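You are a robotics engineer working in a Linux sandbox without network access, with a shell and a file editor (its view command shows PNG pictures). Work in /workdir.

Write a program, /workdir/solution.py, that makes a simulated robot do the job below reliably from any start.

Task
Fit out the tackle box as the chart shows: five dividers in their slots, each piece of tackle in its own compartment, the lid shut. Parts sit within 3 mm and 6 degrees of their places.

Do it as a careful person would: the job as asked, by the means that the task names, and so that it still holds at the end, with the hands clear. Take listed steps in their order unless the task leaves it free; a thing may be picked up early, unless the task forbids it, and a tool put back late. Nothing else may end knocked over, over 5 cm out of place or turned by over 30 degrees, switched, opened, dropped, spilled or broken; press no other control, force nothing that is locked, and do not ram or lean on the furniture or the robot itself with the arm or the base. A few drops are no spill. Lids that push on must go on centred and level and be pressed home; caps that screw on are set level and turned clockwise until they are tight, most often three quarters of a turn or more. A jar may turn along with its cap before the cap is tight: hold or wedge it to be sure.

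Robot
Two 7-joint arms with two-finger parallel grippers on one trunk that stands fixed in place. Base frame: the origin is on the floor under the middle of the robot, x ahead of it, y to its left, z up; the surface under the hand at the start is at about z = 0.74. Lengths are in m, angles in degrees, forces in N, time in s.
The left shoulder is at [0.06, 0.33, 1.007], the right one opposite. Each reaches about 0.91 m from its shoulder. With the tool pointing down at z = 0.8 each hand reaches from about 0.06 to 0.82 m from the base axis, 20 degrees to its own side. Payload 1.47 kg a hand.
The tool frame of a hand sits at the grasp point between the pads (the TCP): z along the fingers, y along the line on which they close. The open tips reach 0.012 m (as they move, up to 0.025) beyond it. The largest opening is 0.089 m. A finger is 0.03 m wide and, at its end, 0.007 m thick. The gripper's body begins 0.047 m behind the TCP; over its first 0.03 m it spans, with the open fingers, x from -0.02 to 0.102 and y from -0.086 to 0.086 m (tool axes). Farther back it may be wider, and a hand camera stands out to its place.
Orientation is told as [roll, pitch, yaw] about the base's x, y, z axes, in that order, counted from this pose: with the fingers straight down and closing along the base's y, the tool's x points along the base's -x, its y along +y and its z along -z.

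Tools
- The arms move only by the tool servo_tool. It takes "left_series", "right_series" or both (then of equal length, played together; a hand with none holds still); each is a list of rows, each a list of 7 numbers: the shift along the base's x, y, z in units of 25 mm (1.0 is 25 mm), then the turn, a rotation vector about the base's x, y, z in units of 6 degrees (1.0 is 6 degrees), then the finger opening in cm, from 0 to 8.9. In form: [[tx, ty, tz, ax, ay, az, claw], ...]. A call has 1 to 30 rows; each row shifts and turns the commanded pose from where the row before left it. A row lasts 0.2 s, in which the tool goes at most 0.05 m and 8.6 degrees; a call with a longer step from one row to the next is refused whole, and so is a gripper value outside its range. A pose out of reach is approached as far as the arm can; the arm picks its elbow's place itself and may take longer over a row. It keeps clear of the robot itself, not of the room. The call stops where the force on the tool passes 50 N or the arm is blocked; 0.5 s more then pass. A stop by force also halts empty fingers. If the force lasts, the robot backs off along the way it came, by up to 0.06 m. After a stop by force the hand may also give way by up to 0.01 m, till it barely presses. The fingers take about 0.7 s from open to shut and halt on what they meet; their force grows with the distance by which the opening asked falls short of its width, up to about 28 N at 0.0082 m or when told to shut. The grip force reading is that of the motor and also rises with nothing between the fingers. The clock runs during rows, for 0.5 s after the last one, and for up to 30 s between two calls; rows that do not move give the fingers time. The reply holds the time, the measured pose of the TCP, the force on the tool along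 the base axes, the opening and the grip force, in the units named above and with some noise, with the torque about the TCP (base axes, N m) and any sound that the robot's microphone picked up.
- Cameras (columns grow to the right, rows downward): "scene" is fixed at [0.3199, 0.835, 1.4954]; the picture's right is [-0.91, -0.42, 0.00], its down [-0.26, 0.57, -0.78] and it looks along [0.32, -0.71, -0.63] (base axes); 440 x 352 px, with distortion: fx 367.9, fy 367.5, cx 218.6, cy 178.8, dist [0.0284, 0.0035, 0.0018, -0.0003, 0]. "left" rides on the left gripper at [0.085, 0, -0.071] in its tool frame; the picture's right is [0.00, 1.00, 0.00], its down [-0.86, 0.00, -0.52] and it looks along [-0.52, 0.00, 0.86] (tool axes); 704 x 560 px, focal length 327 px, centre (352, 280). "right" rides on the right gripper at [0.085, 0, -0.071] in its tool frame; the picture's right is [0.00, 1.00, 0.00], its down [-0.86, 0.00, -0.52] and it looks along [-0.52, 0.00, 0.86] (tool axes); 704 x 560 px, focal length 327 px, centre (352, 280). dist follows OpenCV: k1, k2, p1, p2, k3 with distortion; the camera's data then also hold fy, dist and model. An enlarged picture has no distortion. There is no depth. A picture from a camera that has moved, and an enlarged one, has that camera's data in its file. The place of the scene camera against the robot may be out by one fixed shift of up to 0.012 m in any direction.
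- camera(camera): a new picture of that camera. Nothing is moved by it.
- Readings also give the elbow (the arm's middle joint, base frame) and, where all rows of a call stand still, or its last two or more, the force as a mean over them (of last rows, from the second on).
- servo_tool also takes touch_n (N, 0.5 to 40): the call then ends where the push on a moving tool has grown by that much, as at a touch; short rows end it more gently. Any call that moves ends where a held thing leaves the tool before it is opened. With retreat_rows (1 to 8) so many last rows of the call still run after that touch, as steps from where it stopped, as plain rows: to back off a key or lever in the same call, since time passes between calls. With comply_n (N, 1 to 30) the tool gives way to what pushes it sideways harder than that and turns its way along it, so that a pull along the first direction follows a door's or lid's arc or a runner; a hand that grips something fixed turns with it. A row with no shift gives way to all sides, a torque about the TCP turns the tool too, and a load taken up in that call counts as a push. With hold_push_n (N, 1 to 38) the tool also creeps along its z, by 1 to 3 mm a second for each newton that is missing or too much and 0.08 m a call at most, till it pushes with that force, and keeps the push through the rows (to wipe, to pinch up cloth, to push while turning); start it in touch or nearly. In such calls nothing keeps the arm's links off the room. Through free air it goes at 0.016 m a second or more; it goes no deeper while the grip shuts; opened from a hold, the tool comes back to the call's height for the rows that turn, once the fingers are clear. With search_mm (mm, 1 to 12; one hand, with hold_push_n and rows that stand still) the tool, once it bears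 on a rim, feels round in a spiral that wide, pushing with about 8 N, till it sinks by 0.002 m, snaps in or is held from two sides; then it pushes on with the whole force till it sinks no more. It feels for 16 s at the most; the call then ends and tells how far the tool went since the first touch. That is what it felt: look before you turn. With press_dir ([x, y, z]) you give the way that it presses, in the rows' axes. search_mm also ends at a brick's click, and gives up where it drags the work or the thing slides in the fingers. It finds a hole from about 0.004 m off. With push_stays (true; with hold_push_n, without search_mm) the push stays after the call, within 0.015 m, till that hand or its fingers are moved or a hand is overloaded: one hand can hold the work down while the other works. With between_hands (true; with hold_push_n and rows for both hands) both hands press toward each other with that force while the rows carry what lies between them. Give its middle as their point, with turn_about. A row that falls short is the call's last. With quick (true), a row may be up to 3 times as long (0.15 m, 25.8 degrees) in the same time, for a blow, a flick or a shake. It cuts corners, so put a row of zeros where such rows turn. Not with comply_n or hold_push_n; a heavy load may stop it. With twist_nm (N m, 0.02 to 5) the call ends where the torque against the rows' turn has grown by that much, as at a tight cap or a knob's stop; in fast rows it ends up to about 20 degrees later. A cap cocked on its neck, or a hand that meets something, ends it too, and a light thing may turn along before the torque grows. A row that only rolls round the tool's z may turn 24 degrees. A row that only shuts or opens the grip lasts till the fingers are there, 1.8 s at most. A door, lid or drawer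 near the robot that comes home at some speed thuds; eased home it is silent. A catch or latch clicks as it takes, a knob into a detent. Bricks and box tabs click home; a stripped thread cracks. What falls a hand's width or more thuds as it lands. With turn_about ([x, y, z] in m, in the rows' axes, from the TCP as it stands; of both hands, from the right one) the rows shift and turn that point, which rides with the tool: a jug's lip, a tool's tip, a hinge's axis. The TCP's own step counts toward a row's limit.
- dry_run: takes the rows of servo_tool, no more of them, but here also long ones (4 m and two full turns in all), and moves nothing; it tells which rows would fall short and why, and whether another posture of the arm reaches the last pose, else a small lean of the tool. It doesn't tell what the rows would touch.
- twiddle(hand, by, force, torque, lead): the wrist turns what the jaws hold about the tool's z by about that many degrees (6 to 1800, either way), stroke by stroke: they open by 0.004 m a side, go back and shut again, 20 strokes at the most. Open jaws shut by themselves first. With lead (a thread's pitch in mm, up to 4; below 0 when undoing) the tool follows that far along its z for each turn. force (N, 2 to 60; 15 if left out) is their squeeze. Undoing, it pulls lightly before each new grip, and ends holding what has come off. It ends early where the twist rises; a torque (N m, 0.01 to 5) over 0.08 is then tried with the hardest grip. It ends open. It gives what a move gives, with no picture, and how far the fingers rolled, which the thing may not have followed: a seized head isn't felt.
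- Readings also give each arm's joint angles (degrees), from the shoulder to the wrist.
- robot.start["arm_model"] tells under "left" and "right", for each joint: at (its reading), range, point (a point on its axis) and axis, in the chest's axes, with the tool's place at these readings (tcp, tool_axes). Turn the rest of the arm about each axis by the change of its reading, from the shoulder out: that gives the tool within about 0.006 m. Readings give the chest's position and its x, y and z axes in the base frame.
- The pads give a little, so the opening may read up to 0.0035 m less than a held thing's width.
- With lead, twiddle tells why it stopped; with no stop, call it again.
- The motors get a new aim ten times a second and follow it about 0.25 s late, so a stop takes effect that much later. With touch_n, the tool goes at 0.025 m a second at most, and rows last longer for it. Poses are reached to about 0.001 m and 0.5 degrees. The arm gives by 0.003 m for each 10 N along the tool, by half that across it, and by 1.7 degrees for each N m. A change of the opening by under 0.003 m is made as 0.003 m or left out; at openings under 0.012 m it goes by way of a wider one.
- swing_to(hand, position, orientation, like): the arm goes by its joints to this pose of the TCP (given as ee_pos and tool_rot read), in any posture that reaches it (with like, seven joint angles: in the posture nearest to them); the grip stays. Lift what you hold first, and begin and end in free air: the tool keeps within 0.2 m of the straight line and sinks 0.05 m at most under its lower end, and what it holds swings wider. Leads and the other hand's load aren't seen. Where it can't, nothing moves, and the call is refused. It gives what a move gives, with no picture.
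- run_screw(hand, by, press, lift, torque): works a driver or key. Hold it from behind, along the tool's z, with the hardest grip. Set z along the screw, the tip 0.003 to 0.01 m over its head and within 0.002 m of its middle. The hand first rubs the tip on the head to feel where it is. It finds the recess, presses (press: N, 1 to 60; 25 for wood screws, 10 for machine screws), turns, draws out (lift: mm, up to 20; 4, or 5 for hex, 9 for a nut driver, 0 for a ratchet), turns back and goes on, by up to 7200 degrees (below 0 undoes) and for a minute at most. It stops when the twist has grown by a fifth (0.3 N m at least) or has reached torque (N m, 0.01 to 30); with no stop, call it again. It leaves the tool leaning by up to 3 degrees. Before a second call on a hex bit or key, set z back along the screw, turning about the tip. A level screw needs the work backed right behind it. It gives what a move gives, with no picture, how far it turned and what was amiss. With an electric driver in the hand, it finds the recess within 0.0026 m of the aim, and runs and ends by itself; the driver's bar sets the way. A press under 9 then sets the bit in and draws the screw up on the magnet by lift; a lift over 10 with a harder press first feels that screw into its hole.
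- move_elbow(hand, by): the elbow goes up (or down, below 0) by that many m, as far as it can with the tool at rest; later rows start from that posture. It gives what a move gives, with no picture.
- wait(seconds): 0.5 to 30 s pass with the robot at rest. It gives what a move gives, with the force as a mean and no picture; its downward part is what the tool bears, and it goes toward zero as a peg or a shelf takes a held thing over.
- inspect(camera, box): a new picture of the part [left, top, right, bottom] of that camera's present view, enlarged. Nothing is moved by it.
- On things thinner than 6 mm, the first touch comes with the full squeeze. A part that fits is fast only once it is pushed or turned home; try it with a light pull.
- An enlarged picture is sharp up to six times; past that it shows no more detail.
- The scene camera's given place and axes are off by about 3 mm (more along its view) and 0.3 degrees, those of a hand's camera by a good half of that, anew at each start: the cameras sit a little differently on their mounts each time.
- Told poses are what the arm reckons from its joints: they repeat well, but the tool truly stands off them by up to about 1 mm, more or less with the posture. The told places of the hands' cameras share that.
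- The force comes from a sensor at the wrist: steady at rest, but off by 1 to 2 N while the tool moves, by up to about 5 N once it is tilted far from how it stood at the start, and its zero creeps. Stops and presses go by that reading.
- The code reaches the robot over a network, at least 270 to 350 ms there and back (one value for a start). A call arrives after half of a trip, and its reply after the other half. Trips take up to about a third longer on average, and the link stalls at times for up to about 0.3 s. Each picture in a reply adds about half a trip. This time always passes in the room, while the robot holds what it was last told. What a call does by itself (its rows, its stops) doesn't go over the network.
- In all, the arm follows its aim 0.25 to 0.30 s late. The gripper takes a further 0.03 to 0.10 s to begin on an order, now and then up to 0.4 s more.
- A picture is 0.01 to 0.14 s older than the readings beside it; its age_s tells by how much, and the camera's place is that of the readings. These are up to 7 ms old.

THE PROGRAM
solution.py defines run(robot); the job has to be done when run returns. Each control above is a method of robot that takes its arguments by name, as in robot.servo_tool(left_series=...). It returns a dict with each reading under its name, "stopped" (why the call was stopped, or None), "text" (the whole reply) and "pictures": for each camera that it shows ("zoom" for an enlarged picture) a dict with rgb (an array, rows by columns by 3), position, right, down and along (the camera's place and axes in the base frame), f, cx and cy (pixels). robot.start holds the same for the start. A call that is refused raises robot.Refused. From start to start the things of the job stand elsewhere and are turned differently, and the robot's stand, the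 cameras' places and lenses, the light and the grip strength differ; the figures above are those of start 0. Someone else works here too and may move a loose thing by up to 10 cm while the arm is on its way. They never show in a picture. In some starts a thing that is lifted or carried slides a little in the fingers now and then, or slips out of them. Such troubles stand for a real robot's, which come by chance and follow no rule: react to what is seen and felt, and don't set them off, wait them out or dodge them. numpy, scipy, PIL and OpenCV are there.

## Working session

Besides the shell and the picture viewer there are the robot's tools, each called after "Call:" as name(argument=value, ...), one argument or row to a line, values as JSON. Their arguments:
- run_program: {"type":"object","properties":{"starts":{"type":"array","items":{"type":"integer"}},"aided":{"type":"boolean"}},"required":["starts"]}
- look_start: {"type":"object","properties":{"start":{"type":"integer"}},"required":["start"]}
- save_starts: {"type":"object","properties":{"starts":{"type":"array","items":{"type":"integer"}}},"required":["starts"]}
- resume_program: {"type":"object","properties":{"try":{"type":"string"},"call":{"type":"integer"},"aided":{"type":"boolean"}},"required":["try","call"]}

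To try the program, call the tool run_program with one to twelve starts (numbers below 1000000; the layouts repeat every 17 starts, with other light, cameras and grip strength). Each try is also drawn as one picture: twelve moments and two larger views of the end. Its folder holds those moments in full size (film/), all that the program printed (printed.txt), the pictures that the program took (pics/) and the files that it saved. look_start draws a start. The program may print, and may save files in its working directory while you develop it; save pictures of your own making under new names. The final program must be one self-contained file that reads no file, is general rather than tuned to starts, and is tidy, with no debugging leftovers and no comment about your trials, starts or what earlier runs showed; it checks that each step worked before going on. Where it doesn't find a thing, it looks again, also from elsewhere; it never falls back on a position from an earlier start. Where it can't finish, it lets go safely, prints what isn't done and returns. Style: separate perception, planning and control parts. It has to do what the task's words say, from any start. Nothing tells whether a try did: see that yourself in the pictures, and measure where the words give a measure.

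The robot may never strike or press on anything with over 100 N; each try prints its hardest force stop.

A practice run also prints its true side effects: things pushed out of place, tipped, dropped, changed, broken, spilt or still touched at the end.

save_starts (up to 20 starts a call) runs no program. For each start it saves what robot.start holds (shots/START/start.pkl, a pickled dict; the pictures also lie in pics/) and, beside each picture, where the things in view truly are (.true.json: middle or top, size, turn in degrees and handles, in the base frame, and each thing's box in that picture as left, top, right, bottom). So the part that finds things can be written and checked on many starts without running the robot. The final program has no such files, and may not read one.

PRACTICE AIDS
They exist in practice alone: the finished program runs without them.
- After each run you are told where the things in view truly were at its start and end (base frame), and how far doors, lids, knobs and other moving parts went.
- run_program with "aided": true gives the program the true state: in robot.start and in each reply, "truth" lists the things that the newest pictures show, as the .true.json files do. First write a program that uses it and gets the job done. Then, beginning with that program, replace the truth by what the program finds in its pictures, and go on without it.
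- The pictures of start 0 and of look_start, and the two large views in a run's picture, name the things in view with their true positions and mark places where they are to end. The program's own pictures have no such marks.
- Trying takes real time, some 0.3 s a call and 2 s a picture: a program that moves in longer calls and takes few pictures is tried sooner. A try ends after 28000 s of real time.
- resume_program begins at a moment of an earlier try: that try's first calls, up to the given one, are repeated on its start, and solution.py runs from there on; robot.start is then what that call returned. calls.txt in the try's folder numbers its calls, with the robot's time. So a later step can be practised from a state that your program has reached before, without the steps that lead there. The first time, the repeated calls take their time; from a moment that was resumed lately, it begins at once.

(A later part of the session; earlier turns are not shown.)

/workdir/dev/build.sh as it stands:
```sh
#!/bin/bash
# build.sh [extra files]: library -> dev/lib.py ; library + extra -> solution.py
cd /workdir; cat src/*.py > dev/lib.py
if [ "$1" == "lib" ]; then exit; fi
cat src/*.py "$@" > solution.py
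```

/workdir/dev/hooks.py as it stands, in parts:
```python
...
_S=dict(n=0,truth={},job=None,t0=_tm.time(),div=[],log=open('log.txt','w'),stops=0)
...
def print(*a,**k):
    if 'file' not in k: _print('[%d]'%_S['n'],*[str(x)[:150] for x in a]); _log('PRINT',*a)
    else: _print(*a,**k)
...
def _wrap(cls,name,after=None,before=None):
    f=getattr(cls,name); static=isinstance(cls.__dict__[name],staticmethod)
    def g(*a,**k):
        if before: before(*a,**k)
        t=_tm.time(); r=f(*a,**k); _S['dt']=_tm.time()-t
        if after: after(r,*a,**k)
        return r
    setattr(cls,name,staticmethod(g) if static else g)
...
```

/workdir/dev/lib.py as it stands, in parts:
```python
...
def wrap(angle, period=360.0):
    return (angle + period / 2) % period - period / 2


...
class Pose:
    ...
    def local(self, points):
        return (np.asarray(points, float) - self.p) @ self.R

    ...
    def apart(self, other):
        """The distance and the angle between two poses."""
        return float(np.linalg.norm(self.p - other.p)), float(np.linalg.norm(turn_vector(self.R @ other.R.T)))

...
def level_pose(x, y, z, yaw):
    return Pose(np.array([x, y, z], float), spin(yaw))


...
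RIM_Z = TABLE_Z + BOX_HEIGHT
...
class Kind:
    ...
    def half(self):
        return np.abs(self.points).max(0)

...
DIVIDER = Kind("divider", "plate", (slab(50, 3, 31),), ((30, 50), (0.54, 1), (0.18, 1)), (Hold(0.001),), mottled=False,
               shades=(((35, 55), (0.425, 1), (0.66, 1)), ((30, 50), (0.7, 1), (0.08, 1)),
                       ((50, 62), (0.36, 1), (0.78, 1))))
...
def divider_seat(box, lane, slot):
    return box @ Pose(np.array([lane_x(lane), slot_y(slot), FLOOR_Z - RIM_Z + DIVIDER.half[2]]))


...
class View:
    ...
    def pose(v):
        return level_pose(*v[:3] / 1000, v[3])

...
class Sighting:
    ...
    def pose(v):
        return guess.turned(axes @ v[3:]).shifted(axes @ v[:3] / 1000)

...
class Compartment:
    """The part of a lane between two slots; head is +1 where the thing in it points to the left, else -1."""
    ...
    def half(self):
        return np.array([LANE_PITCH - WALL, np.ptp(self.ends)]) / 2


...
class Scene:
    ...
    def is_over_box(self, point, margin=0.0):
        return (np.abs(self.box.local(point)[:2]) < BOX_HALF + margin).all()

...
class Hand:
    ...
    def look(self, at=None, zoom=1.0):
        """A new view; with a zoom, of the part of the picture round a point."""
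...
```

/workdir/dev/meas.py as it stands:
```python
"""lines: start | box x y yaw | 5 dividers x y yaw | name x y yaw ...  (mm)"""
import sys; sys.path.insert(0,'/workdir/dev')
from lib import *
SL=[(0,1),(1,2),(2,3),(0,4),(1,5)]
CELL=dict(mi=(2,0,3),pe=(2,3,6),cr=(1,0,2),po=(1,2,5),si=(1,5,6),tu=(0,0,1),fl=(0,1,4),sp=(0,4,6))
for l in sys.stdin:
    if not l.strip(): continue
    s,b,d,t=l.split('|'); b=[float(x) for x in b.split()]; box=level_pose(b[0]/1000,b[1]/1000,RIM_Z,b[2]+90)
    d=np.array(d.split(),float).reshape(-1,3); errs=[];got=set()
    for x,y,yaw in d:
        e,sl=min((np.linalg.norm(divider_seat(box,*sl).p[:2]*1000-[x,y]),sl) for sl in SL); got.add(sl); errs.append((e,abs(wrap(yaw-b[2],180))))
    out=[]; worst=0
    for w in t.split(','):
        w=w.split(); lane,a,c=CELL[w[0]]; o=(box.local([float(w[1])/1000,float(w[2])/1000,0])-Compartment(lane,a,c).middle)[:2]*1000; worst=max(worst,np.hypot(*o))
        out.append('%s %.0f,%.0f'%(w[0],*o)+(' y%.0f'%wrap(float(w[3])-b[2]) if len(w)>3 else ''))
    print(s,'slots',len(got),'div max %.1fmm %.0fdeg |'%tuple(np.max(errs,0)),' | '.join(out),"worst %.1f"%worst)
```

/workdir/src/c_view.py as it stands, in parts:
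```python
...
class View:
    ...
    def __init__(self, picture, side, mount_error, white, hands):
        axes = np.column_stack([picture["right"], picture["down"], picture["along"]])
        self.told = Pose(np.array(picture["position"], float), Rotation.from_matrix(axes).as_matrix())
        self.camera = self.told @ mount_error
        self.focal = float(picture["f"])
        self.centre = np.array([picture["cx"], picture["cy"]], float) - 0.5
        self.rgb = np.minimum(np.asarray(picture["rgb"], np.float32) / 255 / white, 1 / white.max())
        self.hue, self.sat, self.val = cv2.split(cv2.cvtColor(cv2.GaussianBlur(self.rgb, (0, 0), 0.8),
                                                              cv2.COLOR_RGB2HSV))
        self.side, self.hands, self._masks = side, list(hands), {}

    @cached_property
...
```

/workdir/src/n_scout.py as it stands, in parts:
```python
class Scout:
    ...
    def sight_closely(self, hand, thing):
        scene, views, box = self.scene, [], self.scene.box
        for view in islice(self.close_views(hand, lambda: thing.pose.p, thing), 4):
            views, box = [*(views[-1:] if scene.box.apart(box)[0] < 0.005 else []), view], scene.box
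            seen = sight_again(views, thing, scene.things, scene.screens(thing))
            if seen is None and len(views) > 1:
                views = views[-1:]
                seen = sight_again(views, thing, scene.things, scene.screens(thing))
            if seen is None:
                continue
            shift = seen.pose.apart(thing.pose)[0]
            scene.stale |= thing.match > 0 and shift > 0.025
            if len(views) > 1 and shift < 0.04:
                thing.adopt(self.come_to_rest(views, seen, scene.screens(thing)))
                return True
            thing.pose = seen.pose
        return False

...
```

View /tmp/v2.png

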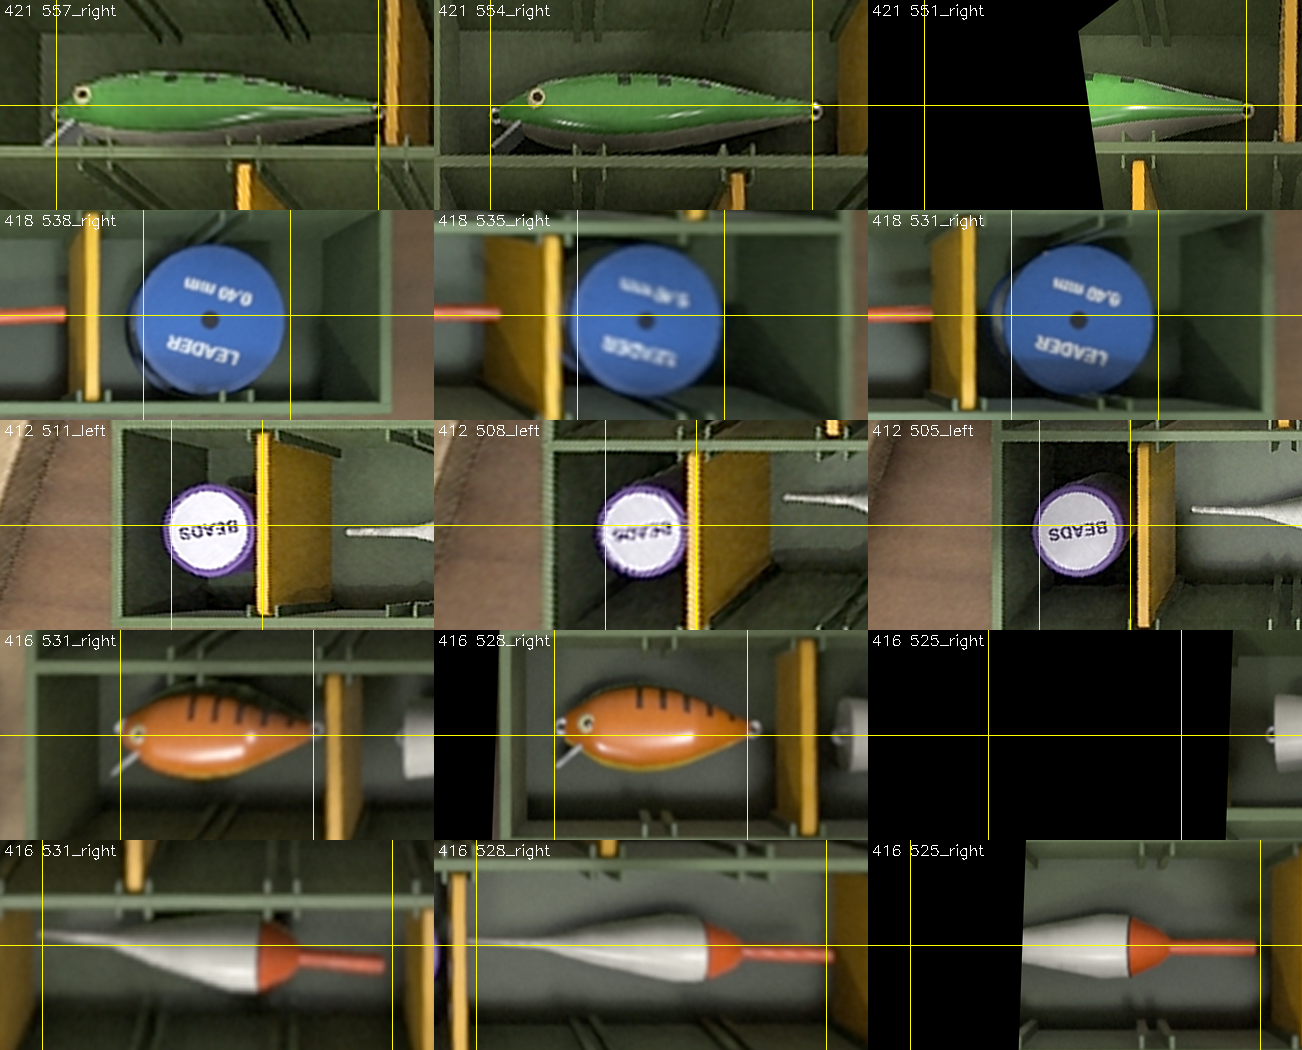

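```bash
cd /workdir; cat > dev/meas2.py <<'E'
"""as meas.py, but the box pose is fitted to its own and the dividers' rounded places"""
import sys; sys.path.insert(0,'/workdir/dev')
from lib import *
SL=[(0,1),(1,2),(2,3),(0,4),(1,5)]
CELL=dict(mi=(2,0,3),pe=(2,3,6),cr=(1,0,2),po=(1,2,5),si=(1,5,6),tu=(0,0,1),fl=(0,1,4),sp=(0,4,6))
def refine(b,d):
    box=level_pose(b[0]/1000,b[1]/1000,RIM_Z,b[2]+90)
    sl=[min(SL,key=lambda sl:np.linalg.norm(divider_seat(box,*sl).p[:2]*1000-q[:2])) for q in d]
    def f(v):
        B=level_pose(v[0]/1000,v[1]/1000,RIM_Z,v[2]+90)
        return np.concatenate([(v-b)/0.29]+[(divider_seat(B,*s).p[:2]*1000-q[:2])/0.45 for s,q in zip(sl,d)])
    v=least_squares(f,np.array(b,float),bounds=(np.array(b)-.5,np.array(b)+.5)).x
    return level_pose(v[0]/1000,v[1]/1000,RIM_Z,v[2]+90),sl
if __name__=='__main__':
  A={}
  for l in sys.stdin:
    if not l.strip(): continue
    s,b,d,t=l.split('|'); b=[float(x) for x in b.split()]; d=np.array(d.split(),float).reshape(-1,3)
    box,sl=refine(b,d); by=box.yaw-90
    errs=[(np.linalg.norm(divider_seat(box,*k).p[:2]*1000-q[:2]),abs(wrap(q[2]-by,180))) for k,q in zip(sl,d)]
    out=[]; worst=0
    for w in t.split(','):
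        w=w.split(); o=(box.local([float(w[1])/1000,float(w[2])/1000,0])-Compartment(*CELL[w[0]]).middle)[:2]*1000; worst=max(worst,np.hypot(*o))
        A.setdefault(w[0],[]).append(o)
        out.append('%s %.1f,%.1f'%(w[0],*o)+(' y%.0f'%wrap(float(w[3])-by) if len(w)>3 else ''))
    print(s,len(set(sl)),'div %.1f %.0f|'%tuple(np.max(errs,0)),'|'.join(out),"WORST %.1f"%worst)
  for k,v in A.items(): print(k,np.mean(v,0).round(1),np.std(v,0).round(1))
E
cat dev/r052.txt dev/r053.txt | python3 dev/meas2.py
```

```text
400 5 div 0.9 1| mi -0.7,2.1 y0|pe 0.6,1.3 y-2|cr 0.3,1.5 y0|po -0.2,-0.9 y-1|tu 2.3,1.1|fl 0.4,0.1 y0|sp -0.5,-0.3 WORST 2.5
401 5 div 0.6 1| mi 0.0,-0.7 y-2|pe 0.7,-0.5 y-1|cr 0.1,1.0 y-0|po 0.2,0.6 y-0|tu 0.6,-2.3|fl -1.0,-1.6 y1|sp -0.2,0.0 WORST 2.4
402 5 div 0.9 1| mi -1.7,0.1 y-0|pe 2.5,0.6 y-1|cr 1.7,0.8 y-0|po -0.6,0.6 y2|tu 0.2,-1.6|fl -0.7,1.4 y-0|sp 1.0,0.4 WORST 2.6
403 5 div 0.6 1| mi 0.1,-0.0 y-1|pe 1.9,2.4 y1|cr 0.1,-0.6 y-1|po 0.0,-0.8 y-2|tu 0.1,-0.2|fl -3.1,1.6 y-0|sp -1.1,-0.5 WORST 3.5
404 5 div 0.5 0| mi -0.5,0.6 y3|pe 0.2,-0.5 y1|cr 0.1,3.0 y1|po 0.5,1.6 y1|tu 0.6,0.3|fl 0.4,1.2 y1|sp 1.8,-0.0 WORST 3.0
405 5 div 0.7 1| mi -0.4,0.2 y1|pe 1.6,-0.5 y-2|cr -0.3,0.6 y2|po -0.7,0.8 y1|tu -0.6,-1.0|fl -0.3,0.4 y0|sp 0.3,0.4 WORST 1.7
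406 5 div 0.5 0| mi -2.4,-0.0 y-0|pe 1.0,1.3 y-0|cr -0.8,0.8 y2|po -1.0,0.4 y-0|si 0.0,-2.2|tu -0.4,-1.0|fl -0.4,-0.8 y-0|sp -1.9,-0.6 WORST 2.4
407 5 div 0.9 1| mi -1.2,-0.2 y-0|pe 0.3,2.2 y2|cr 0.2,0.2 y-0|po 0.1,1.1 y-0|tu -0.4,-0.4|fl -0.1,-0.4 y1|sp 0.8,0.5 WORST 2.3
408 5 div 0.8 1| mi 0.5,1.4 y1|pe 1.7,1.6 y2|cr 0.6,3.3 y-1|po 0.5,0.9 y-0|tu 0.1,1.1|fl -0.7,-0.1 y1|sp -0.1,0.5 WORST 3.3
409 5 div 0.7 1| mi -0.0,0.1 y2|pe 3.3,1.7 y-2|cr 0.9,3.8 y-2|po -0.5,-1.4 y-0|tu 0.1,0.5|fl 0.6,0.5 y-0|sp 0.0,1.3 WORST 3.9
410 5 div 0.7 0| mi 0.4,-2.2 y-0|pe -0.3,1.5 y1|cr -1.5,-0.0 y-0|po -0.0,1.0 y1|tu 1.4,-0.4|fl -1.0,-0.6 y-0|sp 0.5,0.4 WORST 2.2
411 5 div 0.8 1| mi -0.2,0.8 y2|pe 0.7,1.5 y-0|cr -2.0,3.2 y4|po -0.1,2.6 y1|tu -1.1,-1.1|fl -1.1,-0.7 y-1|sp 0.2,0.9 WORST 3.8
412 5 div 0.5 0| mi 0.5,0.3 y-2|pe -0.1,2.2 y0|cr -0.1,-1.9 y0|po -1.6,0.7 y1|tu -2.0,2.1|fl -1.1,-0.3 y0|sp -0.8,0.1 WORST 2.9
414 5 div 0.9 0| mi -0.2,-1.3 y-1|pe 2.3,-0.7 y-1|cr -0.5,0.2 y1|po -0.2,1.2 y2|tu 0.3,0.8|fl 0.1,0.2 y-0|sp -0.4,0.0 WORST 2.4
415 5 div 0.4 0| mi -1.2,1.6 y0|pe -0.7,1.1 y0|cr -0.6,2.4 y-1|po 0.4,0.3 y-1|tu -1.1,1.3|fl -1.4,1.3 y1|sp 0.7,0.1 WORST 2.5
416 5 div 0.8 0| mi -1.4,0.6 y0|pe -0.0,1.0 y0|cr 2.1,0.3 y-1|po 1.1,0.2 y1|tu 1.6,-1.8|fl -0.6,3.3 y-1|sp 1.3,0.2 WORST 3.4
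417 5 div 0.1 0| mi -1.1,1.7 y-1|pe -0.6,1.3 y-0|cr -0.3,0.2 y-0|po -0.6,0.4 y-0|tu 0.2,0.7|fl -0.6,0.3 y-0|sp -1.6,-0.7 WORST 2.0
418 5 div 0.7 1| mi 0.0,2.1 y-3|pe 0.5,-1.7 y-1|cr 0.7,-0.6 y3|po 0.4,1.1 y-2|tu -0.7,-1.4|fl -0.2,-1.4 y1|sp -1.7,3.1 WORST 3.6
419 5 div 0.9 1| mi 0.7,0.9 y-1|pe 1.1,2.3 y0|cr 0.6,-0.9 y2|po -1.2,1.7 y2|tu 0.4,0.2|fl 0.7,0.2 y2|sp 0.0,0.9 WORST 2.5
420 5 div 0.6 0| mi -1.9,1.3 y-0|pe 1.0,-1.2 y1|cr 1.1,1.9 y-0|po -0.1,0.6 y-0|tu 0.2,-0.7|fl -0.1,2.3 y-1|sp -0.3,1.1 WORST 2.3
421 5 div 0.3 1| mi -4.4,0.5 y1|pe 0.9,-0.4 y0|cr 0.3,1.0 y0|po -0.3,0.8 y0|tu -0.8,0.5|fl -1.1,0.8 y0|sp 1.4,0.1 WORST 4.5
422 5 div 0.6 1| mi -0.8,-1.4 y0|pe -0.1,0.5 y0|cr 1.0,0.1 y-1|po 0.4,-0.4 y-3|tu -0.3,1.0|fl -0.2,-1.4 y0|sp 0.4,0.0 WORST 1.6
423 5 div 1.0 0| mi 0.4,-0.6 y-1|pe 0.8,0.7 y0|cr -2.6,0.9 y-1|po -0.2,1.3 y0|si -0.7,-0.1|tu 0.6,0.3|fl -1.5,0.4 y-1|sp 0.3,-0.5 WORST 2.7
mi [-0.7  0.3] [1.2 1.1]
pe [0.8 0.8] [1.  1.2]
cr [0.1 0.9] [1.1 1.4]
po [-0.2  0.6] [0.6 0.9]
tu [ 0.1 -0.1] [0.9 1.1]
fl [-0.6  0.3] [0.8 1.2]
sp [0.  0.3] [1.  0.8]
si [-0.3 -1.2] [0.3 1.1]
```

```bash
cd /workdir; cp -r src src_b; python3 - <<'E'
import re
def sub(f,a,b):
    s=open(f).read(); assert s.count(a)==1,(f,a,s.count(a)); open(f,'w').write(s.replace(a,b))
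sub('src/c_view.py','''        self.side, self.hands, self._masks = side, list(hands), {}
''','''        self.side, self.hands, self.enlarged, self._masks = side, list(hands), None, {}
''')
sub('src/n_scout.py','''            views, box = [*(views[-1:] if scene.box.apart(box)[0] < 0.005 else []), view], scene.box
            seen =''','''            views, box = [*(views[-1:] if scene.box.apart(box)[0] < 0.005 else []), view], scene.box
            if thing.kind is not DIVIDER and scene.is_over_box(thing.pose.p):
                view.enlarged = hand.look(thing.pose.p, min(0.135 / (thing.kind.half.max() + 0.015), 4.0))
            seen =''')
E
cat > dev/x41.py <<'E'

def _ins(r,s,t):
    if r and t.kind is not DIVIDER and s.scene.is_over_box(t.pose.p):
        _pk.dump(dict(kind=t.kind.name,pose=(t.pose.p,t.pose.R),match=t.match,views=[(v.n,v.enlarged and v.enlarged.n) for v in t.views],box=(s.scene.box.p,s.scene.box.R),truth=_S.get('last'),cell=s.scene.chart.compartments[t.kind],n=_S['n']) | dict(cell=None),open('m%03d.pkl'%_S['n'],'wb'))
_wrap(Scout,'inspect',_ins)
E
dev/build.sh dev/hooks.py dev/x41.py; python3 -c "import solution"; cat dev/data.py | head -30; df -h /workdir | tail -1
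```

```text
import sys,glob,pickle; sys.path.insert(0,'/workdir/dev')
from lib import *
from vis import load
def loadv(f):
    d=pickle.load(open(f,'rb'))
    import os; g=float(os.environ.get('GAIN',1))
    if g!=1: d['pic']['rgb']=np.clip(d['pic']['rgb']*g,0,255).astype(np.uint8)
    if 'white' in d: w=d['white']
    else:
        s=int(f.split('_start')[1].split('/')[0]); n=f.split('/')[-1]
        w=white_point(load(f'/workdir/shots/{s}/pics/000_'+('left' if n.startswith(('Ls','div','hover','heldL')) else 'right')+'.png'))
    if 'hands' in d: hands=[Block(Pose(p,R),h) for p,R,h in d['hands']]
    else: hands=[b.moved(Pose(*d['tool'])) for b in finger_blocks(d['gap'])+body_blocks(d['gap'])]
    v=View(d['pic'],d.get('side'),Pose(),w,hands); v.d=d; return v
def tr(v,name):
    r=[t for t in v.d['truth'] if name in t['name']]; return r[0] if r else None
def save(n,im): cv2.imwrite(n,np.ascontiguousarray((np.clip(im,0,1)*255).astype(np.uint8)[:,:,::-1]))
NAMES=['minnow','pencil','crank','popper','sinker','tub','float','spool']
def rectv(v,c,yaw,w,h,res):
    u,t=np.meshgrid((np.arange(int(w/res))+.5)*res-w/2,(np.arange(int(h/res))+.5)*res-h/2)
    X=level_pose(*c,yaw).apply(np.stack([u,-t,0*u],-1)); q=v.project(X).astype(np.float32)
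    return cv2.remap(v.rgb,q[...,0],q[...,1],cv2.INTER_CUBIC)
/dev/vda        252G   25G   58G  30% /
```

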